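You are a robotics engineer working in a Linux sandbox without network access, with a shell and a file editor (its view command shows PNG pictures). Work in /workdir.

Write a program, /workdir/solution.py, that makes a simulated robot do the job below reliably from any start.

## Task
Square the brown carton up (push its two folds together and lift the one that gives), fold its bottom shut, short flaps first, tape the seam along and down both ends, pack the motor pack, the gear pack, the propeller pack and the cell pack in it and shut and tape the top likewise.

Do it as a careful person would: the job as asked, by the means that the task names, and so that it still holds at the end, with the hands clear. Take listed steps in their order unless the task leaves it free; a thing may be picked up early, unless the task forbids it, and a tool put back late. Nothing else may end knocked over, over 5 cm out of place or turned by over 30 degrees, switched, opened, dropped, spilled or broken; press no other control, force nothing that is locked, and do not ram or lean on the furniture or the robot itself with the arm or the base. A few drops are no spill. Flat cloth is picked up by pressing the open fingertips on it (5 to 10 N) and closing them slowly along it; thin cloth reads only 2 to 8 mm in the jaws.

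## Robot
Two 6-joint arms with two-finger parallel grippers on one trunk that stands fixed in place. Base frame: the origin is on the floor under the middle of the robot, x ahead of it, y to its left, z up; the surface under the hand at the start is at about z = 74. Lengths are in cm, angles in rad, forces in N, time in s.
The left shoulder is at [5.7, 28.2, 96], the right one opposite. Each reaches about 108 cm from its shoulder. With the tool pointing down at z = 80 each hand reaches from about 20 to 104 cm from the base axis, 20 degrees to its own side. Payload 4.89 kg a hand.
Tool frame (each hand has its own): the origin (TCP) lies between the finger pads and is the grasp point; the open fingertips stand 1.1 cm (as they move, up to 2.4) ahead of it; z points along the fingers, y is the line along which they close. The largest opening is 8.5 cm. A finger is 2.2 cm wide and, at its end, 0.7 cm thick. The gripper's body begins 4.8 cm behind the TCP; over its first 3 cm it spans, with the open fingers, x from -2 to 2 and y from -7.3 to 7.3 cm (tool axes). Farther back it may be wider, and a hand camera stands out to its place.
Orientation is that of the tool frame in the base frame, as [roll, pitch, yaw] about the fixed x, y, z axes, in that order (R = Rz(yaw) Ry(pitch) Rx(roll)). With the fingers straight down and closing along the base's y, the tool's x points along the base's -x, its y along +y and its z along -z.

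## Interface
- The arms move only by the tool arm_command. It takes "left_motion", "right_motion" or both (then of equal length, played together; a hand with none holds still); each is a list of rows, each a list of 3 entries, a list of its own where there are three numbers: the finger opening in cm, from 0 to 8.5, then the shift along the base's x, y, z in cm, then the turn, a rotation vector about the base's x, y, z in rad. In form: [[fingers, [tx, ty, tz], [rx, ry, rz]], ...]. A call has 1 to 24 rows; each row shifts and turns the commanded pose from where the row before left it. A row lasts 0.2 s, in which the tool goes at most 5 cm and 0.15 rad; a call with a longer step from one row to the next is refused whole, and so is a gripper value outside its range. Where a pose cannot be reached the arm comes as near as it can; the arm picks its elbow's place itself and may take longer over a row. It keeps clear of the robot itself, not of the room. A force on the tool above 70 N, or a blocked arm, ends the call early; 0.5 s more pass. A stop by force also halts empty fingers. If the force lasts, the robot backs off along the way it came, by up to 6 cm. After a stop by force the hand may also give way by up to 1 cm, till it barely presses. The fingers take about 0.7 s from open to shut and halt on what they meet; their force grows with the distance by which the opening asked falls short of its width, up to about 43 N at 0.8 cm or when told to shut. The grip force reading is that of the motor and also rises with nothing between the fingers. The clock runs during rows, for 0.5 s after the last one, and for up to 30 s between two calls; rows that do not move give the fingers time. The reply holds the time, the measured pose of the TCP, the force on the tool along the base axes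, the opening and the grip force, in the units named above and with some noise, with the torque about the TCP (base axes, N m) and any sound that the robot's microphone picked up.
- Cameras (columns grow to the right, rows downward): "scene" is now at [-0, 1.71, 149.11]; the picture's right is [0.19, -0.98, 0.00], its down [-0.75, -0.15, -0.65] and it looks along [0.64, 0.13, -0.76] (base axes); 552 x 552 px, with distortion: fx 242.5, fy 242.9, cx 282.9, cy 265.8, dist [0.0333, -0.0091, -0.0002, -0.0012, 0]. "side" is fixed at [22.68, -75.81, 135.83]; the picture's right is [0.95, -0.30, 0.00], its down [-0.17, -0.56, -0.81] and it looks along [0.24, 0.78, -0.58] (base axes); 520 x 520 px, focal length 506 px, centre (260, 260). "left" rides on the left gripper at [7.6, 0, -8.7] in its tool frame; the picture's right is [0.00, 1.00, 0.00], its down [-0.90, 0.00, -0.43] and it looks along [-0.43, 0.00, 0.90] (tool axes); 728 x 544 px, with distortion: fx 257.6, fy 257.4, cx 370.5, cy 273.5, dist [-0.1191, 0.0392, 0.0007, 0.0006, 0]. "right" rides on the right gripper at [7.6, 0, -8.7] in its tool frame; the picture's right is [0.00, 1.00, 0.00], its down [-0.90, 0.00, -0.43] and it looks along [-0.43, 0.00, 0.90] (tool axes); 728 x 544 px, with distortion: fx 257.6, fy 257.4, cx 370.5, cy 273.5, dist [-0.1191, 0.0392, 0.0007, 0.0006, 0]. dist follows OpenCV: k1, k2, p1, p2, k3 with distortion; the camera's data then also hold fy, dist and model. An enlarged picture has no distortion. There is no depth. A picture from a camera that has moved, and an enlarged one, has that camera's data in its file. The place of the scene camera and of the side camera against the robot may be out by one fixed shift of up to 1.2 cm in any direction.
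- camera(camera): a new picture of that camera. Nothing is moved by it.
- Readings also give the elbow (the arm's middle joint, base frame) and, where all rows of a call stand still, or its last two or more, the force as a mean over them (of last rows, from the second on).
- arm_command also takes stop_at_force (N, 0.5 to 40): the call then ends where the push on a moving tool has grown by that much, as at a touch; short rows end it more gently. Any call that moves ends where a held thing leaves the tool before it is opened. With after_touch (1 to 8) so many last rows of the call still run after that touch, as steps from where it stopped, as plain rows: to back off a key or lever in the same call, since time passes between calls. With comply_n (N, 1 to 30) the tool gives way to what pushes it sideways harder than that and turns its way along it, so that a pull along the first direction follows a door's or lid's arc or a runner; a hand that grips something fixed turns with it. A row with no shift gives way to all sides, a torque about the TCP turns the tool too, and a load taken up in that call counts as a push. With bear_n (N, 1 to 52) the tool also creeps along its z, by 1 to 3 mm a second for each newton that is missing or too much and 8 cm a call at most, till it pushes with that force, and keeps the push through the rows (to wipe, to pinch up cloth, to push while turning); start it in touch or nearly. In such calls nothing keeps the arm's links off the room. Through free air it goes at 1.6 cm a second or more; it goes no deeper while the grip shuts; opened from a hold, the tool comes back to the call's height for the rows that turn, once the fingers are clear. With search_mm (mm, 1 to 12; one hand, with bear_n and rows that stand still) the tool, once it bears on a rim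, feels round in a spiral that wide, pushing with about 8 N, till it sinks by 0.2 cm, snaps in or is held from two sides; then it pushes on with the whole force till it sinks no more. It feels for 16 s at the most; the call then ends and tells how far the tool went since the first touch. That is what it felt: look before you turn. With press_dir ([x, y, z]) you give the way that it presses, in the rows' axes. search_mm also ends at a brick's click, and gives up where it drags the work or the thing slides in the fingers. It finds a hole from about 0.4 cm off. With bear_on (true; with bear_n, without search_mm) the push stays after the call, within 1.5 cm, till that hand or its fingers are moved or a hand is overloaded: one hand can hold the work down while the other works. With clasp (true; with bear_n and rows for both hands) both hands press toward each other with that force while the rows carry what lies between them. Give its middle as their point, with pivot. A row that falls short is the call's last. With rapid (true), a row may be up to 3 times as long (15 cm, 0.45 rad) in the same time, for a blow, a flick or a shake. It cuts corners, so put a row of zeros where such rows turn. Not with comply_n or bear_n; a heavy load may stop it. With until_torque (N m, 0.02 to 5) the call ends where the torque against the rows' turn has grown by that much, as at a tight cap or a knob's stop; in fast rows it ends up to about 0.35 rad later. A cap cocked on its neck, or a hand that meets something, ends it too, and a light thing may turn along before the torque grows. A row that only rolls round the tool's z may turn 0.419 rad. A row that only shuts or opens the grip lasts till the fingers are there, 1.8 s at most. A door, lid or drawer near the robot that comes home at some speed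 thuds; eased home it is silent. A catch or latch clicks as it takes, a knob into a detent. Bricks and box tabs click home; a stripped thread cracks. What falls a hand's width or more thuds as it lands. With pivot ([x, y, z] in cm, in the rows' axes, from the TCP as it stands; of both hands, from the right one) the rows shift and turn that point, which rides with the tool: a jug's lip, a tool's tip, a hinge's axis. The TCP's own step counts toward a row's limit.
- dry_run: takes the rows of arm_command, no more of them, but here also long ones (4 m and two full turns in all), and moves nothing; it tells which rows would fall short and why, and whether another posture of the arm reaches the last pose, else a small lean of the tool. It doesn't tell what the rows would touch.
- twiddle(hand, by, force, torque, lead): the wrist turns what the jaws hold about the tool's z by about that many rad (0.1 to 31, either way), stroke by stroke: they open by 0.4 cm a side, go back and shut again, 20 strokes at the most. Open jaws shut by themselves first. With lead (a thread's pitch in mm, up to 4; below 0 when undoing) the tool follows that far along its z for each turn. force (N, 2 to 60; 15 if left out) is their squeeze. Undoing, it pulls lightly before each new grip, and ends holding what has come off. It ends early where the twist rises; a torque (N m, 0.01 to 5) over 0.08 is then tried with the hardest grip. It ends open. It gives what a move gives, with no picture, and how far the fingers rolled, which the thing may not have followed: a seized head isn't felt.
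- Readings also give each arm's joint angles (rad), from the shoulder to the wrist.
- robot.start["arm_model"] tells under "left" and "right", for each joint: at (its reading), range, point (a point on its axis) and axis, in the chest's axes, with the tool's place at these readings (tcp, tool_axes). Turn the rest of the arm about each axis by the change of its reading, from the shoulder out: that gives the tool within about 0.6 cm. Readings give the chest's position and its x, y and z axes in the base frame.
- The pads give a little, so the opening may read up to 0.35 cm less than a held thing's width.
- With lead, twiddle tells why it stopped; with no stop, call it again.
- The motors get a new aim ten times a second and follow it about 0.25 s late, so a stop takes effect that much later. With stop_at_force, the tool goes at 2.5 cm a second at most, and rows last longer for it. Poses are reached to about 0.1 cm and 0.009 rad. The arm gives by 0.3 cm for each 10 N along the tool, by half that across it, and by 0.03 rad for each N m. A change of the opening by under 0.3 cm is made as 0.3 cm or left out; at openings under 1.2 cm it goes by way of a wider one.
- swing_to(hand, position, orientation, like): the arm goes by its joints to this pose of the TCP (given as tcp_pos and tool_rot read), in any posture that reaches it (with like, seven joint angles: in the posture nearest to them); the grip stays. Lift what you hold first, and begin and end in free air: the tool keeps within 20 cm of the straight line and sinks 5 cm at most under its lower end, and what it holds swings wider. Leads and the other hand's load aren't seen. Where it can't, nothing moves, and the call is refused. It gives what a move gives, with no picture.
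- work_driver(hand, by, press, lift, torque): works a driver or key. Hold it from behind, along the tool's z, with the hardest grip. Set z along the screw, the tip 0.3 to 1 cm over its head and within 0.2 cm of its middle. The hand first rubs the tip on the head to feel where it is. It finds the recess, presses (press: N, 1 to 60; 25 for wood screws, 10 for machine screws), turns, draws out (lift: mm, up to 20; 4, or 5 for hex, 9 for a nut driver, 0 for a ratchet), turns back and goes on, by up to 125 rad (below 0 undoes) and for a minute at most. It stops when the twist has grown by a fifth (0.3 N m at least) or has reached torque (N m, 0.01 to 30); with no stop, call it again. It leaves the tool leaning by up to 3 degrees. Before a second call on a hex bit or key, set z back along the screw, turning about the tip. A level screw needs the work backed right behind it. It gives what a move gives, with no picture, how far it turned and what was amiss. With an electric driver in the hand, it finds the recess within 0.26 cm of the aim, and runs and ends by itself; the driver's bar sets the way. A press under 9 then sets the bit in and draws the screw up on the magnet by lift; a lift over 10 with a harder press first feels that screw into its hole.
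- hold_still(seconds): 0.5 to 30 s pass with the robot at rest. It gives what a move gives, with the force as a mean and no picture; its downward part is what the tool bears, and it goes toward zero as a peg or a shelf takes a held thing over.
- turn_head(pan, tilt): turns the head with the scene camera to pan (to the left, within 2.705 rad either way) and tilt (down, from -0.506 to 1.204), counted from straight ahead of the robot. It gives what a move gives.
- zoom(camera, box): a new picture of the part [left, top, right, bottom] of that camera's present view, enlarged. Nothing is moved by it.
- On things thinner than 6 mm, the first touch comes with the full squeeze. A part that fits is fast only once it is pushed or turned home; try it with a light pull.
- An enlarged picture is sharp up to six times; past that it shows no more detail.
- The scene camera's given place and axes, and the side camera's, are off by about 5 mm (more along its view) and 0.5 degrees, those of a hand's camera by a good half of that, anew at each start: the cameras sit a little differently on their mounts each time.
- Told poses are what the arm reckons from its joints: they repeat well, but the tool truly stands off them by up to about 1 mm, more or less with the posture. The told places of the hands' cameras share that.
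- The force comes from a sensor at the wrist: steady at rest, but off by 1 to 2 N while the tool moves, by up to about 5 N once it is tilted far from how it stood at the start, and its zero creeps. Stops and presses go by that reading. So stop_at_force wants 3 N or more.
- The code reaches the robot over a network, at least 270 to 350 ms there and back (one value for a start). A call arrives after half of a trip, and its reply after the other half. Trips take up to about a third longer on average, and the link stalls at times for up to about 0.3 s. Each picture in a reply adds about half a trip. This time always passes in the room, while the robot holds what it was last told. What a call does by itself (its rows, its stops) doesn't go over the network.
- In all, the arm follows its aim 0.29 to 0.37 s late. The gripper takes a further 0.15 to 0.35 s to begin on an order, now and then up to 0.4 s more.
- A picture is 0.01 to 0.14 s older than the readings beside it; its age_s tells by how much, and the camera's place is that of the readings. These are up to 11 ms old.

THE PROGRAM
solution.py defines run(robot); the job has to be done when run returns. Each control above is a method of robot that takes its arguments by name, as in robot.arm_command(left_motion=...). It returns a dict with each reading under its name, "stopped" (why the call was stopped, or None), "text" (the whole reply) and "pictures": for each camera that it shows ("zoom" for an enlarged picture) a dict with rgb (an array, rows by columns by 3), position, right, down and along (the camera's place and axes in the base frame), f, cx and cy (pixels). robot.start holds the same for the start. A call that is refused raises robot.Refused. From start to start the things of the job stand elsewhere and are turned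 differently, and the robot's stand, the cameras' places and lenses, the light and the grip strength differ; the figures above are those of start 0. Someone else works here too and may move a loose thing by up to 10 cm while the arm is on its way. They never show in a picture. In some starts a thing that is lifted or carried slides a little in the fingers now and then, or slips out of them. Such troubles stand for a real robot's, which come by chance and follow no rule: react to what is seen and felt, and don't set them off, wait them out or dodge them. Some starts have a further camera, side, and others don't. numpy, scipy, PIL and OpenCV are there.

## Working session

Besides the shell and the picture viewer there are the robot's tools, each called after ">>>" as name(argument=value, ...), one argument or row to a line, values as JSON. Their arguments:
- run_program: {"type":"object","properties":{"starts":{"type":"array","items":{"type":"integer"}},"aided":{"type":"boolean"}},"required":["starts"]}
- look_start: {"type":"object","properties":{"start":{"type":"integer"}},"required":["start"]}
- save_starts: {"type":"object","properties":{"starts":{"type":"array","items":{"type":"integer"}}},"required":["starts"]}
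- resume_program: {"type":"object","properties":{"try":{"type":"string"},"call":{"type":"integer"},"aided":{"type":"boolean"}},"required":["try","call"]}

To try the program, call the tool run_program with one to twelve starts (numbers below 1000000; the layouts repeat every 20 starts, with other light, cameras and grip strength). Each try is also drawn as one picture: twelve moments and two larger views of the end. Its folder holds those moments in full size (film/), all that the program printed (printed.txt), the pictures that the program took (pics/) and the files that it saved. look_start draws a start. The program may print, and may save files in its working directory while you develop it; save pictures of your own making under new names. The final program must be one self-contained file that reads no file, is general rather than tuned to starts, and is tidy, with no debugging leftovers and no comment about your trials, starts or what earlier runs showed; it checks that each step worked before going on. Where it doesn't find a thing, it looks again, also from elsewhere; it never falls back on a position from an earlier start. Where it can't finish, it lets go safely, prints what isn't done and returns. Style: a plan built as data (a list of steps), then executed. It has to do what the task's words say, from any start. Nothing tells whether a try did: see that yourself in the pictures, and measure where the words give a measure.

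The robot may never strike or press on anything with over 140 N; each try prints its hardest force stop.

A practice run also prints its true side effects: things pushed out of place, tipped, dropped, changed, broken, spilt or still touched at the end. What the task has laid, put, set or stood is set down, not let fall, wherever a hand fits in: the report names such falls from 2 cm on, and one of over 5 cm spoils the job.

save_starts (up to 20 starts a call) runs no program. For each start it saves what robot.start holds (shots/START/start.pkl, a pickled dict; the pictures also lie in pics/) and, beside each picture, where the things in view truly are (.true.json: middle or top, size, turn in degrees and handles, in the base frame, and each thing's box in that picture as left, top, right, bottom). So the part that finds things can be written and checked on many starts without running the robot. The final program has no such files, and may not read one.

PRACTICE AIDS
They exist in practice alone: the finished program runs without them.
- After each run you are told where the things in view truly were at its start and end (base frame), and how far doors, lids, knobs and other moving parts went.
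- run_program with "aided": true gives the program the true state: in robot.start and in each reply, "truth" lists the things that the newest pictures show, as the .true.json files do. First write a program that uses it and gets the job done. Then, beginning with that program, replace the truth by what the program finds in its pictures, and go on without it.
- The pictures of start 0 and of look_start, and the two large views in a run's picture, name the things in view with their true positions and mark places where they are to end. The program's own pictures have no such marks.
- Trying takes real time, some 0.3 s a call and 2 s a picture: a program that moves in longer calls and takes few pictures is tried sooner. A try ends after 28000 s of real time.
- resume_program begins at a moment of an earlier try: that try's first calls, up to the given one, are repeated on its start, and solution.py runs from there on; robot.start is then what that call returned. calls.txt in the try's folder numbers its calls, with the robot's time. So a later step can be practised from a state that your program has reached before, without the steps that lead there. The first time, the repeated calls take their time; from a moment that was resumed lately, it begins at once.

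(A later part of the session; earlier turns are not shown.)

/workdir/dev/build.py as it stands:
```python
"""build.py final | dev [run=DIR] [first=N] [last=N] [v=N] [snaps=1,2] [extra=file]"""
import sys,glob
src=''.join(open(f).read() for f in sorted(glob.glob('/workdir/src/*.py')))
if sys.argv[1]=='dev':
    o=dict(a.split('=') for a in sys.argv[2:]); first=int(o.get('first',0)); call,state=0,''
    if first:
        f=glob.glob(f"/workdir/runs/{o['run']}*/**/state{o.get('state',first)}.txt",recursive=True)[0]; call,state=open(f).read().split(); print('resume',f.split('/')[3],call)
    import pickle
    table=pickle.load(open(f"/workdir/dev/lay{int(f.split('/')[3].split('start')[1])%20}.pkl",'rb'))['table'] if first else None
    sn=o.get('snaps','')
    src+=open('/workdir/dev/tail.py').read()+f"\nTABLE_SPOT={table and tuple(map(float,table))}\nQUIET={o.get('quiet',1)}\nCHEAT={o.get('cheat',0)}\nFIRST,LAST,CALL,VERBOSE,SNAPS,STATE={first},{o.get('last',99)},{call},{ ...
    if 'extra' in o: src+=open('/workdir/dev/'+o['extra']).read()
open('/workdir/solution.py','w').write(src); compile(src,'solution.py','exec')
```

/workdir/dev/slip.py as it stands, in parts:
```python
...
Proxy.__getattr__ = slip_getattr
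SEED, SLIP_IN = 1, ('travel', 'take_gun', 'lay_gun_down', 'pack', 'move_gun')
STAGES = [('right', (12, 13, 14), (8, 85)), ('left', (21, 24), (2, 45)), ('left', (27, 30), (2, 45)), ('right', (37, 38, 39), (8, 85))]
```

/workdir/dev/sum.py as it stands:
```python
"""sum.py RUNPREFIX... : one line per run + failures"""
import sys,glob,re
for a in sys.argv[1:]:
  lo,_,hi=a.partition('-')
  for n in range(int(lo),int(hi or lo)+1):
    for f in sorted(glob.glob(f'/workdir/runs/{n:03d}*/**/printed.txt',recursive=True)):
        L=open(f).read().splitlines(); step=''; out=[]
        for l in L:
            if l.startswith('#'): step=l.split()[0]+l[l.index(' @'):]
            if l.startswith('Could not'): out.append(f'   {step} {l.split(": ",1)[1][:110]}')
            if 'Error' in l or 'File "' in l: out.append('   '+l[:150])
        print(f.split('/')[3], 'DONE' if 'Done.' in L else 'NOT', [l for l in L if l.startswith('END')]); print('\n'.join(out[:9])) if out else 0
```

```bash
cd /workdir && grep -v "heard: rip" runs/076_start68/printed.txt | cut -c1-190 | head -70
```

```text
#31 have the carton in its place for the top @513 1373s
#32 have the tape gun at hand for the top @513 1373s
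#33 fold the top's short flaps @513 1373s
  516 carton 3,2 moved [0.3 0.2 1.1] fit 0.34 err [-0.1 0.1 0.4] bbf=90 bw=91 fbf=90 ftf=4 lbf=90 lw=89 rbf=90 rw=89
  520 1390s fold_short_flaps:1791 r24 L[3.5 -0.2 2.3]w8.51 R[-1.5 2.0 -1.0]w0.00 STOP row 8 (right hand): the force on the tool changed
  524 carton 3,2.5 moved [-0.0 -0.0 -0.7] fit 0.36 err [-0.2 0.1 -0.3] bbf=90 bw=91 fbf=90 ftf=4 lbf=90 lw=89 rbf=90 rw=89
  531 snap F[ 0.31 -7.83  4.7 ] B[0.02 7.59 4.7 ] L[10.86 -0.07  4.7 ] R[-10.52  -0.03   4.7 ] dyaw 0.3 bbf=90 btf=-6 bw=91 fbf=90 ftf=-5 lbf=90 lw=89 rbf=90 rw=89
Could not fold the top's short flaps: they caught on the long ones.
#31 have the carton in its place for the top @534 1424s
#32 have the tape gun at hand for the top @534 1424s
#33 fold the top's short flaps @534 1424s
  537 carton 3,2.5 moved [-0.4 -0.7 -0.0] fit 0.32 err [-0.5 -0.7 -0.3] bbf=90 btf=-6 bw=91 fbf=90 ftf=-5 lbf=90 lw=89 rbf=90 rw=89
  551 snap F[ 0.17 -7.1   4.7 ] B[0.01 8.3  4.7 ] L[10.78  0.58  4.7 ] R[-10.6    0.62   4.7 ] dyaw -0.7 bbf=90 btf=-6 bw=91 fbf=90 ftf=-9 lbf=90 ltf=100 lw=89 rbf=90 rtf=100 rw=89
#34 fold the top's long flaps @551 1462s
  554 carton 3,3 moved [-0.2 0.6 0.2] fit 0.36 err [-0.3 0.0 0.9] bbf=90 btf=-6 bw=91 fbf=90 ftf=-9 lbf=90 ltf=100 lw=89 rbf=90 rtf=100 rw=89
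  567 snap F[ 0.34 -7.74  4.7 ] B[0.23 7.67 4.7 ] L[10.97 -0.09  4.7 ] R[-10.41   0.02   4.7 ] dyaw -0.9 bbf=90 btf=89 bw=91 fbf=90 ftf=90 lbf=90 ltf=90 lw=89 rbf=90 rtf=90 rw=89
#35 have the tape gun at hand while holding the top @567 1500s
  568 snap F[ 0.34 -7.74  4.7 ] B[0.23 7.67 4.7 ] L[10.97 -0.09  4.7 ] R[-10.41   0.02   4.7 ] dyaw -0.9 bbf=90 btf=89 bw=91 fbf=90 ftf=90 lbf=90 ltf=90 lw=89 rbf=90 rtf=90 rw=89
Could not have the tape gun at hand while holding the top: practice.
#31 have the carton in its place for the top @571 1508s
#32 have the tape gun at hand for the top @571 1508s
#33 fold the top's short flaps @571 1508s
  574 carton 3,3.5 moved [0.4 0.1 -0.4] fit 0.55 err [0.0 0.1 0.5] bbf=90 btf=51 bw=91 fbf=90 ftf=52 lbf=90 ltf=88 lw=89 rbf=90 rtf=88 rw=89
  576 snap F[ 0.1  -7.75  4.7 ] B[-0.19  7.59  4.7 ] L[10.69 -0.04  4.7 ] R[-10.69  -0.07   4.7 ] dyaw -0.5 bbf=90 btf=51 bw=91 fbf=90 ftf=52 lbf=90 ltf=88 lw=89 rbf=90 rtf=88 rw=89
#34 fold the top's long flaps @576 1521s
  579 carton 3,3.5 moved [-0.3 0.0 -0.2] fit 0.51 err [-0.3 0.1 0.3] bbf=90 btf=51 bw=91 fbf=90 ftf=52 lbf=90 ltf=88 lw=89 rbf=90 rtf=88 rw=89
  590 snap F[ 0.46 -7.78  4.7 ] B[0.12 7.56 4.7 ] L[11.02 -0.03  4.7 ] R[-10.36  -0.13   4.7 ] dyaw -0.3 bbf=90 btf=90 bw=91 fbf=90 ftf=90 lbf=90 ltf=90 lw=89 rbf=90 rtf=90 rw=89
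#35 have the tape gun at hand while holding the top @590 1560s
#36 see where the top's seam lies @590 1560s
  592 carton 3,4 moved [0.1 -0.1 -0.2] fit 0.35 err [-0.3 -0.1 0.1] bbf=90 btf=90 bw=91 fbf=90 ftf=90 lbf=90 ltf=90 lw=89 rbf=90 rtf=90 rw=89
#37 take the tape gun for the top @592 1560s
  595 see_thing tape gun [51.4 -56.7 -19.1] fit 0.42 err [-0.6 0.3 0.0] -0 tilt 0/0
  600 grasp slide 0.7 turn -0.6 fit 0.71 err [-0.1 -0.0 -0.2]
#38 tape the top @602 1590s
  604 grasp slide 0.0 turn 0.0 fit 0.67 err [-0.2 0.0 -0.1]
  610 1606s move:1228 r3 l[0.9 -0.6 12.1] R[3.9 1.7 -7.0]w2.20 [11.38 -2.33 95.  ] heard: snap, rip
  639 1656s move:1228 r7 l[0.6 1.3 14.3] R[-1.1 3.2 -5.8]w2.20 [-15.67   4.    55.  ] heard: snap
  640 1658s tape:1969 r5 L[1.9 -0.9 0.6]w6.05 r[-1.0 3.5 -5.3] STOP row 3 (left hand): the held thing left the tool; 
#39 put the tape gun back after the top @641 1660s
  643 grasp slide 1.0 turn 3.7 fit 0.59 err [-0.1 -0.0 -0.0]
  645 1677s set_down:tape gun r8 l[2.0 -0.9 0.6] R[1.6 2.5 -1.6]w2.20 STOP row 5 (right hand): the force on the tool changed
  648 see_thing tape gun [51.9 -56.9 -18.0] fit 0.40 err [-0.2 0.1 0.0] 1 tilt 0/0
#40 check the top's tape @648 1680s
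  651 carton 3,4 moved [0.3 0.1 1.3] fit 0.40 err [0.0 0.0 1.4] bbf=90 btf=90 bw=91 fbf=90 ftf=90 lbf=90 ltf=90 lw=89 rbf=90 rtf=90 rw=89
  653 carton 3,4 moved [0.2 0.1 1.0] fit 0.47 err [-0.1 0.1 1.1] bbf=90 btf=90 bw=91 fbf=90 ftf=90 lbf=90 ltf=90 lw=89 rbf=90 rtf=90 rw=89
END @653 1697s
                                                                                                                                                                                              
```

```bash
cd /workdir && cp -r src backup/src_076 && sed -i 's/^SEED, SLIP_IN = 1/SEED, SLIP_IN = 2/' dev/slip.py && python3 dev/build.py dev v=1 extra=slip.py
```

```text
(no output)
```

>>> run_program(
  starts=[106,112,100,107],
  aided=true,
)

```text
start 106: the program ran to its end; ended at 1791 s after 632 calls; force stops 2, the hardest at 75 N; side effects: kit gears was dropped, not set down; picture: runs/077_start106/film.png
truly, at the start (base frame, cm): brown carton middle [60.8, -29.4, 74.2], turned -101.0 degrees; motor pack middle [65.4, 11.3, 75.9], turned -82.0 degrees; brown carton inside top [56.9, -28.7, 81.8], turned -101.0 degrees; gear pack middle [56.5, 10.0, 75.7], turned -82.0 degrees; propeller pack middle [67.1, -0.6, 75.6], turned -82.0 degrees; cell pack middle [58.2, -1.9, 76.0], turned -82.0 degrees; packing tray middle [61.8, 4.7, 74.7], turned -172.0 degrees; brown carton back bottom flap middle [49.8, -42.6, 75.1], turned to 0.0 degrees (shut 90.0, open 0.0); brown carton back wall middle [58.0, -44.2, 75.1], turned to 178.0 degrees (shut 90.0, open 0.0); brown carton back top flap middle [66.3, -45.7, 75.1], turned to 0.0 degrees (shut 90.0, open 0.0); brown carton front bottom flap middle [52.5, -27.9, 74.2], turned to 0.0 degrees (shut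 90.0, open 0.0); brown carton left bottom flap middle [53.5, -25.0, 74.8], turned to 0.0 degrees (shut 90.0, open 0.0); brown carton left wall middle [61.3, -26.5, 74.8], turned to 2.0 degrees (shut 90.0, open 0.0); brown carton front top flap middle [69.0, -31.0, 74.2], turned to 0.0 degrees (shut 90.0, open 0.0); brown carton left top flap middle [69.2, -27.9, 74.8], turned to 0.0 degrees (shut 90.0, open 0.0); blue tape gun middle [64.2, -68.9, 76.9], turned -16.0 degrees
truly, at the end (base frame, cm): brown carton middle [59.1, -32.1, 78.7], turned -140.0 degrees; motor pack middle [57.8, -23.2, 76.2], turned -139.0 degrees; brown carton inside top [54.2, -26.2, 74.8], turned -140.0 degrees; gear pack middle [51.2, -30.0, 76.0], turned -125.0 degrees; propeller pack middle [57.8, -22.6, 78.9], turned -142.0 degrees; cell pack middle [50.8, -28.7, 78.9], turned -52.0 degrees
truly, parts that move: brown carton back bottom flap turns from 90 (shut) to 0 (open) degrees: 0 at the start, -12.8 to 90.3 on the way, 90 at the end; brown carton back wall turns from 90 (shut) to 0 (open) degrees: 178 at the start, 45 to 178 on the way, 90.6 at the end; brown carton back top flap turns from 90 (shut) to 0 (open) degrees: 0 at the start, -7.1 to 10.1 on the way, -7.1 at the end; brown carton front bottom flap turns from 90 (shut) to 0 (open) degrees: 0 at the start, 0 to 90.3 on the way, 90 at the end; brown carton left bottom flap turns from 90 (shut) to 0 (open) degrees: 0 at the start, 0 to 96.2 on the way, 89.7 at the end; brown carton left wall turns from 90 (shut) to 0 (open) degrees: 2 at the start, 2 to 135 on the way, 89.4 at the end; brown carton front top flap turns from 90 (shut) to 0 (open) degrees: 0 at the start, -0.3 to 13.3 on the way, 8.7 at the end; brown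 carton left top flap turns from 90 (shut) to 0 (open) degrees: 0 at the start, -0.6 to 2.3 on the way, 1.5 at the end
64s
#32 have the tape gun at hand for the top @619 1764s
#33 fold the top's short flaps @619 1764s
  622 carton 3,2 moved [0.1 0.0 0.2] fit 0.22 err [0.0 -0.1 0.6] btf=-7 bw=91 fbf=90 ftf=9 lbf=90 lw=89 rbf=90 rw=89
  625 carton 3,2 moved [-0.1 1.0 -0.7] fit 0.16 err [-0.1 0.9 -0.3] btf=-7 bw=91 fbf=90 ftf=9 lbf=90 lw=89 rbf=90 rw=89
  625 carton 3,2 moved [-0.1 1.0 -0.6] fit 0.16 err [-0.1 0.9 -0.2] btf=-7 bw=91 fbf=90 ftf=9 lbf=90 lw=89 rbf=90 rw=89
  626 snap F[ 0.03 -7.61  4.7 ] B[0.08 7.72 4.7 ] L[10.7  -0.01  4.7 ] R[-10.67   0.19   4.7 ] dyaw -0.4 btf=-7 bw=91 ftf=9 lw=89 rw=89
Could not fold the top's short flaps: the carton is not to be seen as it should be.
Not done: fold the top's short flaps; fold the top's long flaps; have the tape gun at hand while holding the top; see where the top's seam lies; take the tape gun for the top; tape the top; put the tape gun back after the top; check the top's tape; slide the tray back if it was moved; take the hands clear.
END @632 1791s

start 112: the program ran to its end; ended at 2721 s after 798 calls; force stops 0; side effects: kit gun on the floor; picture: runs/077_start112/film.png
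truly, at the start (base frame, cm): brown carton middle [55.5, -28.3, 74.2], turned -111.0 degrees; motor pack middle [59.5, -0.8, 75.9], turned 92.0 degrees; brown carton inside top [51.8, -26.8, 81.8], turned -111.0 degrees; gear pack middle [68.5, -0.4, 75.7], turned 92.0 degrees; propeller pack middle [59.1, 11.2, 75.6], turned 92.0 degrees; cell pack middle [68.1, 11.6, 76.0], turned 92.0 degrees; brown carton back top flap middle [57.9, -45.3, 75.1], turned to 0.0 degrees (shut 90.0, open 0.0); brown carton right top flap middle [56.5, -47.9, 74.4], turned to -0.0 degrees (shut 90.0, open 0.0); brown carton back wall middle [50.1, -42.2, 75.1], turned to 178.0 degrees (shut 90.0, open 0.0); brown carton right wall middle [49.0, -45.1, 74.4], turned to 2.0 degrees (shut 90.0, open 0.0); blue tape gun middle [54.1, -65.2, 76.9], turned 4.0 degrees; brown carton front top flap middle [63.3, -31.3, 74.2], turned to 0.0 degrees (shut 90.0, open 0.0); carton leaflet middle [84.8, -32.1, 87.3], turned -100.0 degrees; brown carton left top flap middle [64.0, -28.3, 74.8], turned to 0.0 degrees (shut 90.0, open 0.0); packing tray middle [63.8, 5.4, 74.7], turned 2.0 degrees; brown carton back bottom flap middle [42.3, -39.2, 75.1], turned to 0.0 degrees (shut 90.0, open 0.0)
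truly, at the end (base frame, cm): brown carton middle [56.6, -31.7, 78.7], turned -130.0 degrees; motor pack middle [53.4, -23.2, 76.2], turned -129.0 degrees; brown carton inside top [50.7, -26.7, 74.8], turned -130.0 degrees; gear pack middle [47.8, -29.9, 76.0], turned 50.0 degrees; propeller pack middle [53.4, -23.6, 78.9], turned 50.0 degrees; cell pack middle [47.7, -30.1, 78.9], turned 141.0 degrees; brown carton right top flap middle [43.7, -35.2, 86.7], turned to -0.0 degrees (shut 90.0, open 0.0); brown carton back top flap middle [44.5, -22.3, 87.1], turned to 1.1 degrees (shut 90.0, open 0.0); brown carton front top flap middle [56.5, -31.6, 87.1], turned to 1.1 degrees (shut 90.0, open 0.0); brown carton left top flap middle [57.3, -18.7, 86.7], turned to 0.1 degrees (shut 90.0, open 0.0); brown carton right wall middle [43.7, -35.2, 78.7], turned to 87.7 degrees (shut 90.0, open 0.0); brown carton back wall middle [44.4, -22.3, 78.7], turned to 92.3 degrees (shut 90.0, open 0.0); brown carton left wall middle [57.3, -18.7, 78.7], turned to 87.7 degrees (shut 90.0, open 0.0); brown carton right bottom flap middle [46.0, -32.1, 74.6], turned to 89.9 degrees (shut 90.0, open 0.0); brown carton back bottom flap middle [47.4, -24.7, 74.2], turned to 90.2 degrees (shut 90.0, open 0.0); brown carton front bottom flap middle [53.7, -29.2, 74.2], turned to 90.2 degrees (shut 90.0, open 0.0)
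truly, parts that move: brown carton back top flap turns from 90 (shut) to 0 (open) degrees: 0 at the start, 0 to 8.7 on the way, 1.1 at the end; brown carton right top flap turns from 90 (shut) to 0 (open) degrees: -0 at the start, -0 to -0 on the way, -0 at the end; brown carton back wall turns from 90 (shut) to 0 (open) degrees: 178 at the start, 45 to 178 on the way, 92.3 at the end; brown carton right wall turns from 90 (shut) to 0 (open) degrees: 2 at the start, 2 to 135 on the way, 87.7 at the end; brown carton front top flap turns from 90 (shut) to 0 (open) degrees: 0 at the start, -0.6 to 2.1 on the way, 1.1 at the end; brown carton left top flap turns from 90 (shut) to 0 (open) degrees: 0 at the start, 0 to 0.1 on the way, 0.1 at the end; brown carton back bottom flap turns from 90 (shut) to 0 (open) degrees: 0 at the start, -14.5 to 90.4 on the way, 90.2 at the end; brown carton left wall turns from 90 (shut) to 0 (open) degrees: 2 at the start, 2 to 135 on the way, 87.7 at the end
ws 2 reach 4 [31.7 -9.5 78.1] up [0.6 -0.8 0.1] fit -0.01
  780 fallen tape gun views 1 reach 26 [65.0 -14.3 77.4] up [0.3 -0.9 -0.0] fit 0.14
  search go_and_view [ -1. 176.  27.] room 0.0 at 5
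  785 fallen tape gun views 2 reach 4 [42.2 -32.0 79.7] up [0.2 -0.3 -0.9] fit -0.04
  788 fallen tape gun views 1 reach 26 [17.1 -9.8 77.9] up [0.0 1.0 -0.1] fit 0.17
  792 snap F[-0.12 -7.93  4.7 ] B[-0.63  7.47  4.7 ] L[10.36 -0.2   4.7 ] R[-11.03  -0.2    4.7 ] dyaw -0.5 bbf=90 bw=92 fbf=90 lw=88 rbf=90 rw=88
Could not have the tape gun at hand for the top: the right hand fell short of its way.
Not done: put the tape gun back after the bottom; have the tape gun at hand for the top; fold the top's short flaps; fold the top's long flaps; have the tape gun at hand while holding the top; see where the top's seam lies; take the tape gun for the top; tape the top; put the tape gun back after the top; check the top's tape; slide the tray back if it was moved; take the hands clear.
END @798 2721s

start 100: the program ran to its end; ended at 2011 s after 639 calls; force stops 0; side effects: none; picture: runs/077_start100/film.png
truly, at the start (base frame, cm): brown carton middle [42.0, -12.7, 74.2], turned -119.0 degrees; motor pack middle [53.4, 13.5, 75.9], turned 118.0 degrees; brown carton inside top [38.5, -10.8, 81.8], turned -119.0 degrees; gear pack middle [61.4, 17.7, 75.7], turned 118.0 degrees; propeller pack middle [47.8, 24.1, 75.6], turned 118.0 degrees; cell pack middle [55.8, 28.3, 76.0], turned 118.0 degrees; brown carton left top flap middle [50.4, -13.9, 74.8], turned to 0.0 degrees (shut 90.0, open 0.0); brown carton front top flap middle [49.3, -16.7, 74.2], turned to 0.0 degrees (shut 90.0, open 0.0); packing tray middle [54.6, 20.9, 74.7], turned 28.0 degrees; brown carton back top flap middle [42.1, -29.9, 75.1], turned to 0.0 degrees (shut 90.0, open 0.0); brown carton left wall middle [43.4, -10.1, 74.8], turned to 2.0 degrees (shut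 90.0, open 0.0); carton leaflet middle [76.3, -17.8, 87.3], turned -92.0 degrees; brown carton right top flap middle [40.3, -32.3, 74.4], turned to -0.0 degrees (shut 90.0, open 0.0); brown carton back wall middle [34.7, -25.8, 75.1], turned to 178.0 degrees (shut 90.0, open 0.0); brown carton right wall middle [33.3, -28.4, 74.4], turned to 2.0 degrees (shut 90.0, open 0.0); brown carton left bottom flap middle [36.5, -6.2, 74.8], turned to 0.0 degrees (shut 90.0, open 0.0)
truly, at the end (base frame, cm): brown carton middle [52.1, -17.2, 78.7], turned -126.0 degrees; motor pack middle [53.4, 13.5, 75.9], turned 118.0 degrees; brown carton inside top [45.9, -12.7, 74.8], turned -126.0 degrees; gear pack middle [61.4, 17.7, 75.7], turned 118.0 degrees; propeller pack middle [47.8, 24.1, 75.6], turned 118.0 degrees; cell pack middle [55.8, 28.3, 76.0], turned 118.0 degrees
truly, parts that move: brown carton left top flap turns from 90 (shut) to 0 (open) degrees: 0 at the start, 0 to 7.3 on the way, 1.3 at the end; brown carton front top flap turns from 90 (shut) to 0 (open) degrees: 0 at the start, 0 to 2.4 on the way, 1.1 at the end; brown carton back top flap turns from 90 (shut) to 0 (open) degrees: 0 at the start, -0.2 to 9.2 on the way, 0.9 at the end; brown carton left wall turns from 90 (shut) to 0 (open) degrees: 2 at the start, 2 to 135 on the way, 87.5 at the end; brown carton right top flap turns from 90 (shut) to 0 (open) degrees: -0 at the start, -0.1 to 7.2 on the way, 1.5 at the end; brown carton back wall turns from 90 (shut) to 0 (open) degrees: 178 at the start, 45 to 178 on the way, 92.5 at the end; brown carton right wall turns from 90 (shut) to 0 (open) degrees: 2 at the start, 2 to 135 on the way, 87.5 at the end; brown carton left bottom flap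 turns from 90 (shut) to 0 (open) degrees: 0 at the start, 0 to 92.7 on the way, 89.9 at the end
lies; take the tape gun for the bottom; tape the bottom; put the tape gun back after the bottom; check the bottom's tape; take the carton to where it can be turned; lay it on its side; stand it upright; have the carton in its place for the motor pack; have the motor pack at hand; pack the motor pack; have the carton in its place for the gear pack; have the gear pack at hand; pack the gear pack; have the carton in its place for the propeller pack; have the propeller pack at hand; pack the propeller pack; have the carton in its place for the cell pack; have the cell pack at hand; pack the cell pack; have the carton in its place for the top; have the tape gun at hand for the top; fold the top's short flaps; fold the top's long flaps; have the tape gun at hand while holding the top; see where the top's seam lies; take the tape gun for the top; tape the top; put the tape gun back after the top; check the top's tape; slide the tray back if it was moved; take the hands clear.
END @639 2010s

start 107: the program ran to its end; ended at 958 s after 426 calls; force stops 0; side effects: none; picture: runs/077_start107/film.png
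truly, at the start (base frame, cm): brown carton middle [40.5, -20.0, 74.2], turned -90.0 degrees; motor pack middle [50.4, 18.6, 75.9], turned -54.0 degrees; brown carton inside top [36.5, -20.0, 81.8], turned -90.0 degrees; gear pack middle [43.0, 13.3, 75.7], turned -54.0 degrees; propeller pack middle [57.4, 8.9, 75.6], turned -54.0 degrees; cell pack middle [50.0, 3.6, 76.0], turned -54.0 degrees; packing tray middle [50.2, 11.1, 74.7], turned -144.0 degrees; carton leaflet middle [70.5, -27.5, 87.3], turned -90.0 degrees; brown carton back top flap middle [48.9, -35.0, 75.1], turned to 0.0 degrees (shut 90.0, open 0.0); blue tape gun middle [45.6, -59.5, 76.9], turned 0.0 degrees; brown carton back wall middle [40.5, -35.0, 75.1], turned to 178.0 degrees (shut 90.0, open 0.0); brown carton front top flap middle [48.9, -20.0, 74.2], turned to 0.0 degrees (shut 90.0, open 0.0); brown carton left top flap middle [48.5, -17.0, 74.8], turned to 0.0 degrees (shut 90.0, open 0.0)
truly, at the end (base frame, cm): brown carton middle [51.2, -25.2, 78.7], turned -114.0 degrees; motor pack middle [45.8, -18.0, 76.2], turned -113.0 degrees; brown carton inside top [44.2, -22.1, 74.8], turned -114.0 degrees; gear pack middle [42.0, -27.2, 76.0], turned -114.0 degrees; propeller pack middle [45.7, -17.9, 78.9], turned -114.0 degrees; cell pack middle [41.8, -27.3, 78.9], turned -115.0 degrees; brown carton right top flap middle [41.1, -28.6, 82.9], turned to 89.9 degrees (shut 90.0, open 0.0); brown carton right wall middle [39.7, -32.1, 78.7], turned to 87.5 degrees (shut 90.0, open 0.0); brown carton front top flap middle [47.7, -23.6, 83.3], turned to 90.2 degrees (shut 90.0, open 0.0); blue tape gun middle [28.0, -40.5, 76.9], turned -51.0 degrees
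truly, parts that move: brown carton back top flap turns from 90 (shut) to 0 (open) degrees: 0 at the start, 0 to 90.2 on the way, 90.2 at the end; brown carton back wall turns from 90 (shut) to 0 (open) degrees: 178 at the start, 45 to 178 on the way, 92.5 at the end; brown carton front top flap turns from 90 (shut) to 0 (open) degrees: 0 at the start, -14.8 to 90.3 on the way, 90.2 at the end; brown carton left top flap turns from 90 (shut) to 0 (open) degrees: 0 at the start, 0 to 100.2 on the way, 89.9 at the end; brown carton left wall turns from 90 (shut) to 0 (open) degrees: 2 at the start, 2 to 135 on the way, 87.5 at the end; brown carton left bottom flap turns from 90 (shut) to 0 (open) degrees: 0 at the start, 0 to 97.4 on the way, 89.7 at the end; brown carton back bottom flap turns from 90 (shut) to 0 (open) degrees: 0 at the start, -12.3 to 90.3 on the way, 90 at the end; brown carton front bottom flap turns from 90 (shut) to 0 (open) degrees: 0 at the start, 0 to 90.3 on the way, 90.1 at the end
L[11.19 -0.03  4.7 ] R[-10.16   0.28   4.7 ] dyaw -0.8 bbf=90 btf=90 bw=92 ftf=90 lbf=90 ltf=90 lw=88 rbf=90 rtf=90 rw=88
Could not put the tape gun back after the top: no free way for the arms.
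#39 put the tape gun back after the top @412 922s
  413 see_thing tape gun [33.3 -49.5 -158.6] fit 0.05
  414 snap F[ 0.71 -7.57  4.7 ] B[0.31 7.82 4.7 ] L[11.19 -0.03  4.7 ] R[-10.16   0.28   4.7 ] dyaw -0.8 bbf=90 btf=90 bw=92 ftf=90 lbf=90 ltf=90 lw=88 rbf=90 rtf=90 rw=88
Could not put the tape gun back after the top: no free way for the arms.
#40 check the top's tape @419 932s
  422 carton 3,4 moved [0.6 -0.0 -1.0] fit 0.39 err [0.1 -0.1 -0.2] bbf=90 btf=90 bw=92 fbf=90 ftf=90 lbf=90 ltf=90 lw=88 rbf=90 rtf=90 rw=88
  425 carton 3,4 moved [0.2 0.3 0.3] fit 0.29 err [-0.3 0.1 1.1] bbf=90 btf=90 bw=92 fbf=90 ftf=90 lbf=90 ltf=90 lw=88 rtf=90 rw=88
#41 slide the tray back if it was moved @425 951s
#42 take the hands clear @425 951s
Not done: put the tape gun back after the top.
END @426 958s
```

```bash
cd /workdir; python3 dev/sum.py 77
```

```text
077_start100 NOT ['END @639 2010s']
   #14 @152 348s what the right hand held has slipped out.
   #14 @159 358s the right hand fell short of its way.
   #14 @183 446s the right hand fell short of its way.
   #14 @207 529s what the right hand held has slipped out.
   #14 @227 588s the right hand fell short of its way.
   #15 @261 708s the tape is missing on the left end.
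   #10 @268 722s the right hand fell short of its way.
   #7 @293 814s the right hand fell short of its way.
   #7 @310 867s the right hand fell short of its way.
077_start106 NOT ['END @632 1791s']
   #13 @86 230s what the right hand held has slipped out.
   #10 @93 241s the fingers did not close on the tape gun.
   #7 @110 299s the fingers did not close on the tape gun.
   #24 @337 933s what the left hand held has slipped out.
   #24 @380 1071s a move was stopped in row 5 (left hand): the force on the tool passed its limit at 74 N (the readings are from
   #24 @419 1203s a move was stopped in row 5 (left hand): the force on the tool passed its limit at 75 N (the readings are from
   #30 @466 1340s what the left hand held has slipped out.
   #30 @488 1399s the fingers met something on their way to the cell pack.
   #30 @508 1463s the fingers met something on their way to the cell pack.
077_start107 NOT ['END @426 958s']
   #27 @230 533s what the left hand held has slipped out.
   #33 @289 681s the left hand found nothing to press on.
   #39 @394 893s what the right hand held has slipped out.
   #39 @400 903s no free way for the arms.
   #39 @404 910s no free way for the arms.
   #39 @408 916s no free way for the arms.
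   #39 @412 922s no free way for the arms.
077_start112 NOT ['END @798 2721s']
   #14 @126 298s what the right hand held has slipped out.
   #14 @133 308s the tape gun is not to be seen.
   #14 @182 500s the tape gun is not to be seen.
   #14 @232 696s the tape gun is not to be seen.
   #14 @283 897s the tape gun is not to be seen.
   #21 @386 1212s what the left hand held has slipped out.
   #30 @477 1469s what the left hand held has slipped out.
   #32 @539 1647s no free way for the arms.
   #32 @594 1870s no free way for the arms.
```

```bash
cd /workdir; ls runs | tail -5; diff -rq src backup/src_076; grep -v "heard: rip" runs/077_start100/printed.txt | sed -n '/^#14/,$p' | cut -c1-170 | head -60
```

```text
076_start68
077_start100
077_start106
077_start107
077_start112
#14 put the tape gun back after the bottom @152 348s
  153 350s travel:443 r3 l[1.1 0.7 1.4] R[1.1 -5.8 1.4]w3.15 heard: thud
  155 SLIP in travel hand at [ 37.63 -40.15 108.25]
  157 snap F[ 7.6   6.95 12.1 ] B[12.44 -7.59 12.1 ] L[20.05  3.41 12.1 ] R[ 0.04 -4.13 12.1 ] dyaw 21.2 bbf=90 bw=92 fbf=90 lbf=90 lw=88 rbf=90 rw=88
Could not put the tape gun back after the bottom: what the right hand held has slipped out.
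#14 put the tape gun back after the bottom @159 358s
  160 see_thing tape gun [38.6 -38.7 -136.0] fit 0.03 err [-21.3 -8.2 40.0] -8 tilt 102/176
  162 fallen tape gun views 1 reach 14 [62.1 -24.8 79.6] up [0.0 -0.0 -1.0] fit 0.22 err [0.3 -0.2 0.3] -1 tilt 178/176
  167 fallen tape gun views 2 reach 4 [62.1 -24.8 79.2] up [0.1 0.0 -1.0] fit 0.34 err [0.0 -0.1 0.3] -1 tilt 176/176
  167 search_for tape gun [62.5 -25.0 -128.4] fit -0.05 err [3.4 -2.5 0.2] -0 tilt 0/176
  170 see_thing tape gun [61.8 -24.7 -128.6] fit 0.22 err [-0.2 -0.1 0.3] -1 tilt 176/176
  182 snap F[ 7.6   6.95 12.1 ] R[ 0.04 -4.13 12.1 ] dyaw 21.2 rbf=90 rw=88
Could not put the tape gun back after the bottom: the right hand fell short of its way.
#14 put the tape gun back after the bottom @183 446s
  188 473s set_down:tape gun r24 l[0.7 0.7 0.8] R[0.9 0.4 2.0]w2.20 STOP row 23 (right hand): the force on the tool change
  191 see_thing tape gun [61.9 -24.8 -128.8] fit 0.22 err [-0.2 -0.1 0.3] -1 tilt 176/176
  194 see_thing tape gun [61.9 -24.9 -129.1] fit 0.22 err [-0.2 -0.1 0.3] -1 tilt 176/176
  206 snap F[ 7.6   6.95 12.1 ] R[ 0.04 -4.13 12.1 ] dyaw 21.2 rbf=90 rw=88
Could not put the tape gun back after the bottom: the right hand fell short of its way.
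#14 put the tape gun back after the bottom @207 529s
  212 556s set_down:tape gun r24 l[0.3 0.4 0.4] R[-0.7 1.1 3.6]w2.20 STOP row 22 (right hand): the force on the tool change
  215 see_thing tape gun [61.8 -24.8 -129.4] fit 0.21 err [-0.2 -0.3 0.6] -0 tilt 176/176
  218 see_thing tape gun [61.8 -24.8 -129.6] fit 0.21 err [-0.3 -0.2 0.6] -1 tilt 176/176
  224 583s travel:443 r24 l[0.2 0.5 0.7] R[0.1 -1.2 0.3]w0.00 STOP row 9 (right hand): the held thing left the tool;
  225 snap F[ 7.6   6.95 12.1 ] B[12.44 -7.59 12.1 ] R[ 0.04 -4.13 12.1 ] dyaw 21.2 bbf=90 bw=92 fbf=90 lbf=90 rbf=90 rw=88
Could not put the tape gun back after the bottom: what the right hand held has slipped out.
#14 put the tape gun back after the bottom @227 588s
  228 see_thing tape gun [60.2 -28.8 -137.3] fit 0.11 err [0.5 -1.3 5.6] 1 tilt 164/175
  230 fallen tape gun views 1 reach 14 [59.9 -28.0 79.5] up [0.1 0.2 -1.0] fit 0.36 err [0.0 0.1 0.8] -2 tilt 169/174
  235 fallen tape gun views 2 reach 4 [60.2 -28.5 79.3] up [0.1 0.1 -1.0] fit 0.30 err [-0.1 -0.2 0.3] -2 tilt 174/174
  235 search_for tape gun [59.5 -29.0 -135.9] fit -0.05 err [2.2 -3.9 0.1] 3 tilt 0/174
  238 see_thing tape gun [60.7 -28.7 -141.1] fit 0.22 err [-0.1 -0.2 0.4] -1 tilt 174/176
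  250 snap F[ 7.6   6.95 12.1 ] R[ 0.04 -4.13 12.1 ] dyaw 21.2 rbf=90 rw=88
Could not put the tape gun back after the bottom: the right hand fell short of its way.
  256 699s set_down:tape gun r24 l[0.4 0.5 1.0] R[0.1 0.4 0.6]w2.20 STOP row 23 (right hand): the force on the tool change
#15 check the bottom's tape @261 708s
  264 carton 1,2 moved [-0.1 -3.4 -11.8] fit 0.05 err [-17.5 2.6 -77.0] fbf=90 rbf=90 rw=88
  265 snap F[ 2.82 14.6   4.7 ] R[-8.8   7.92  4.7 ] dyaw 65.2 fbf=90 rbf=90 rw=88
Could not check the bottom's tape: the tape is missing on the left end.
#10 have the tape gun at hand while holding the bottom @268 722s
  search taping_grasp [  8.  -7. -66.] room -33.6 at 3
  272 see_thing tape gun [60.4 -28.7 -141.8] fit 0.20 err [-0.2 -0.1 0.6] -1 tilt 173/176
  284 snap F[ 2.82 14.6   4.7 ] R[-8.8   7.92  4.7 ] dyaw 65.2 rw=88
Could not have the tape gun at hand while holding the bottom: the right hand fell short of its way.
#6 have the carton in its place for the bottom @286 783s
  291 810s set_down:tape gun r24 l[0.5 0.5 0.4] R[0.5 0.3 1.9]w2.20 STOP row 23 (right hand): the force on the tool change
#7 have the tape gun at hand for the bottom @293 814s
  search taping_grasp [  8.  -7. -66.] room -32.9 at 3
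  296 see_thing tape gun [61.0 -29.0 -142.6] fit 0.19 err [0.1 -0.1 0.9] 0 tilt 172/174
  308 snap F[ 2.82 14.6   4.7 ] R[-8.8   7.92  4.7 ] dyaw 65.2 rw=88
Could not have the tape gun at hand for the bottom: the right hand fell short of its way.
#7 have the tape gun at hand for the bottom @310 867s
  316 899s set_down:tape gun r24 l[0.4 0.5 0.5] R[-0.3 1.1 1.5]w2.20 STOP row 24 (right hand): the force on the tool change
  search taping_grasp [  8.  -7. -66.] room -32.8 at 3
  321 see_thing tape gun [61.3 -29.4 -142.6] fit 0.19 err [-0.2 -0.3 1.1] 0 tilt 172/175
  333 snap F[ 2.82 14.6   4.7 ] R[-8.85  8.01  4.7 ] dyaw 64.2 rw=88
Could not have the tape gun at hand for the bottom: the right hand fell short of its way.
#7 have the tape gun at hand for the bottom @335 957s
  339 974s set_down:tape gun r24 l[1.0 0.5 0.6] R[-0.1 -0.6 -4.0]w2.20 STOP row 4 (right hand): the force on the tool changed
  search taping_grasp [  8.  -7. -57.] room -12.0 at 3
```

```bash
cd /workdir && grep -v "heard: rip" runs/077_start112/printed.txt | sed -n '/^#14/,$p' | cut -c1-150 | head -12; echo; grep -v "heard: rip" runs/077_start107/printed.txt | sed -n '/^#33/,$p' | cut -c1-150 | head -34
```

```text
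#14 put the tape gun back after the bottom @126 298s
  127 300s travel:443 r3 l[1.4 0.4 -0.3] R[-0.9 0.7 0.2]w3.24 heard: thud
  129 SLIP in travel hand at [ 38.77 -52.42 110.25]
  131 snap F[ 4.78  8.03 12.1 ] B[ 3.86 -7.3  12.1 ] L[14.99  0.12 12.1 ] R[-6.34  0.61 12.1 ] dyaw -1.3 bbf=90 bw=92 fbf=90 lbf=90 lw=88 rbf=90 rw=88
Could not put the tape gun back after the bottom: what the right hand held has slipped out.
#14 put the tape gun back after the bottom @133 308s
  134 see_thing tape gun [41.0 -53.9 -163.0] fit 0.04
  136 fallen tape gun views 1 reach 14 [21.3 -69.5 90.9] up [-0.5 0.1 -0.9] fit 0.17
  141 fallen tape gun views 2 reach 4 [16.8 -81.2 80.4] up [0.2 -0.2 -1.0] fit -0.05
  144 fallen tape gun views 1 reach 32 [16.0 -63.0 77.5] up [0.3 -0.9 0.1] fit 0.11
  150 fallen tape gun views 2 reach 4 [-1.7 -45.9 77.5] up [0.4 -0.9 -0.1] fit 0.04
  153 fallen tape gun views 1 reach 26 [100.3 -15.5 78.1] up [0.3 1.0 -0.1] fit 0.25

#33 fold the top's short flaps @289 681s
  292 carton 3,2 moved [0.4 0.2 0.7] fit 0.40 err [-0.1 0.1 0.8] bbf=90 bw=92 fbf=90 lbf=90 lw=88 rbf=90 rw=88
  305 snap F[ 0.25 -7.84  4.7 ] B[-0.23  7.58  4.7 ] R[-10.77  -0.01   4.7 ] dyaw -0.8 bbf=90 bw=92 fbf=90 ftf=-15 lbf=90 ltf=100 rbf=90 rtf=100 rw=88
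Could not fold the top's short flaps: the left hand found nothing to press on.
#31 have the carton in its place for the top @308 720s
#32 have the tape gun at hand for the top @308 720s
#33 fold the top's short flaps @308 720s
  311 carton 3,2.5 moved [-0.2 -0.7 3.0] fit 0.42 err [-0.0 0.1 -0.2] bbf=90 bw=92 fbf=90 lbf=90 ltf=58 lw=88 rbf=90 rtf=58 rw=88
#34 fold the top's long flaps @324 757s
  327 carton 3,3 moved [-0.1 -0.5 2.4] fit 0.46 err [-0.1 0.0 0.2] bbf=90 bw=92 fbf=90 lbf=90 ltf=99 lw=88 rbf=90 rtf=99
#35 have the tape gun at hand while holding the top @338 792s
#36 see where the top's seam lies @338 792s
  340 carton 3,4 moved [0.0 -0.3 0.6] fit 0.36 err [-0.1 -0.0 -0.2] bbf=90 btf=89 bw=92 fbf=90 ftf=90 lbf=90 ltf=90 rbf=90 rtf=90 rw=88
#37 take the tape gun for the top @340 792s
  343 see_thing tape gun [34.7 -61.2 0.2] fit 0.36 err [-0.6 -0.1 0.0] 0 tilt 0/0
  348 grasp slide 0.6 turn -0.3 fit 0.70 err [-0.0 0.0 -0.1]
#38 tape the top @350 820s
  353 grasp slide 0.1 turn 0.9 fit 0.69 err [-0.1 0.1 0.1]
  390 886s move:1228 r2 l[3.0 0.8 13.7] R[-5.5 -2.6 -0.7]w2.20 [-11.73  -5.8   35.  ] heard: snap, rip
  392 890s move:1228 r7 l[2.2 0.1 12.7] R[-0.9 -2.2 -3.8]w2.20 [-15.73   4.    55.  ] heard: snap
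  393 891s tape:1969 r5 L[2.0 0.1 -0.3]w6.00 r[-0.9 -2.4 -3.7] STOP row 3 (left hand): the held thing left the tool; 
#39 put the tape gun back after the top @394 893s
  395 895s travel:443 r4 l[1.5 0.6 -0.5] R[-0.5 -1.6 0.0]w3.15 heard: thud
  397 SLIP in travel hand at [ 34.89 -47.64 106.21]
  398 snap F[ 0.71 -7.57  4.7 ] B[0.31 7.82 4.7 ] L[11.19 -0.03  4.7 ] R[-10.16   0.28   4.7 ] dyaw -0.8 bbf=90 btf=90 bw=92 ftf=90 lbf=90 ltf=90 lw=8
Could not put the tape gun back after the top: what the right hand held has slipped out.
#39 put the tape gun back after the top @400 903s
  401 see_thing tape gun [35.9 -49.3 -176.4] fit 0.05
  402 snap F[ 0.71 -7.57  4.7 ] B[0.31 7.82 4.7 ] L[11.19 -0.03  4.7 ] R[-10.16   0.28   4.7 ] dyaw -0.8 bbf=90 btf=90 bw=92 ftf=90 lbf=90 ltf=90 lw=8
Could not put the tape gun back after the top: no free way for the arms.
#39 put the tape gun back after the top @404 910s
  405 see_thing tape gun [36.3 -47.4 -172.9] fit 0.05
  406 snap F[ 0.71 -7.57  4.7 ] B[0.31 7.82 4.7 ] L[11.19 -0.03  4.7 ] R[-10.16   0.28   4.7 ] dyaw -0.8 bbf=90 btf=90 bw=92 ftf=90 lbf=90 ltf=90 lw=8
Could not put the tape gun back after the top: no free way for the arms.
```

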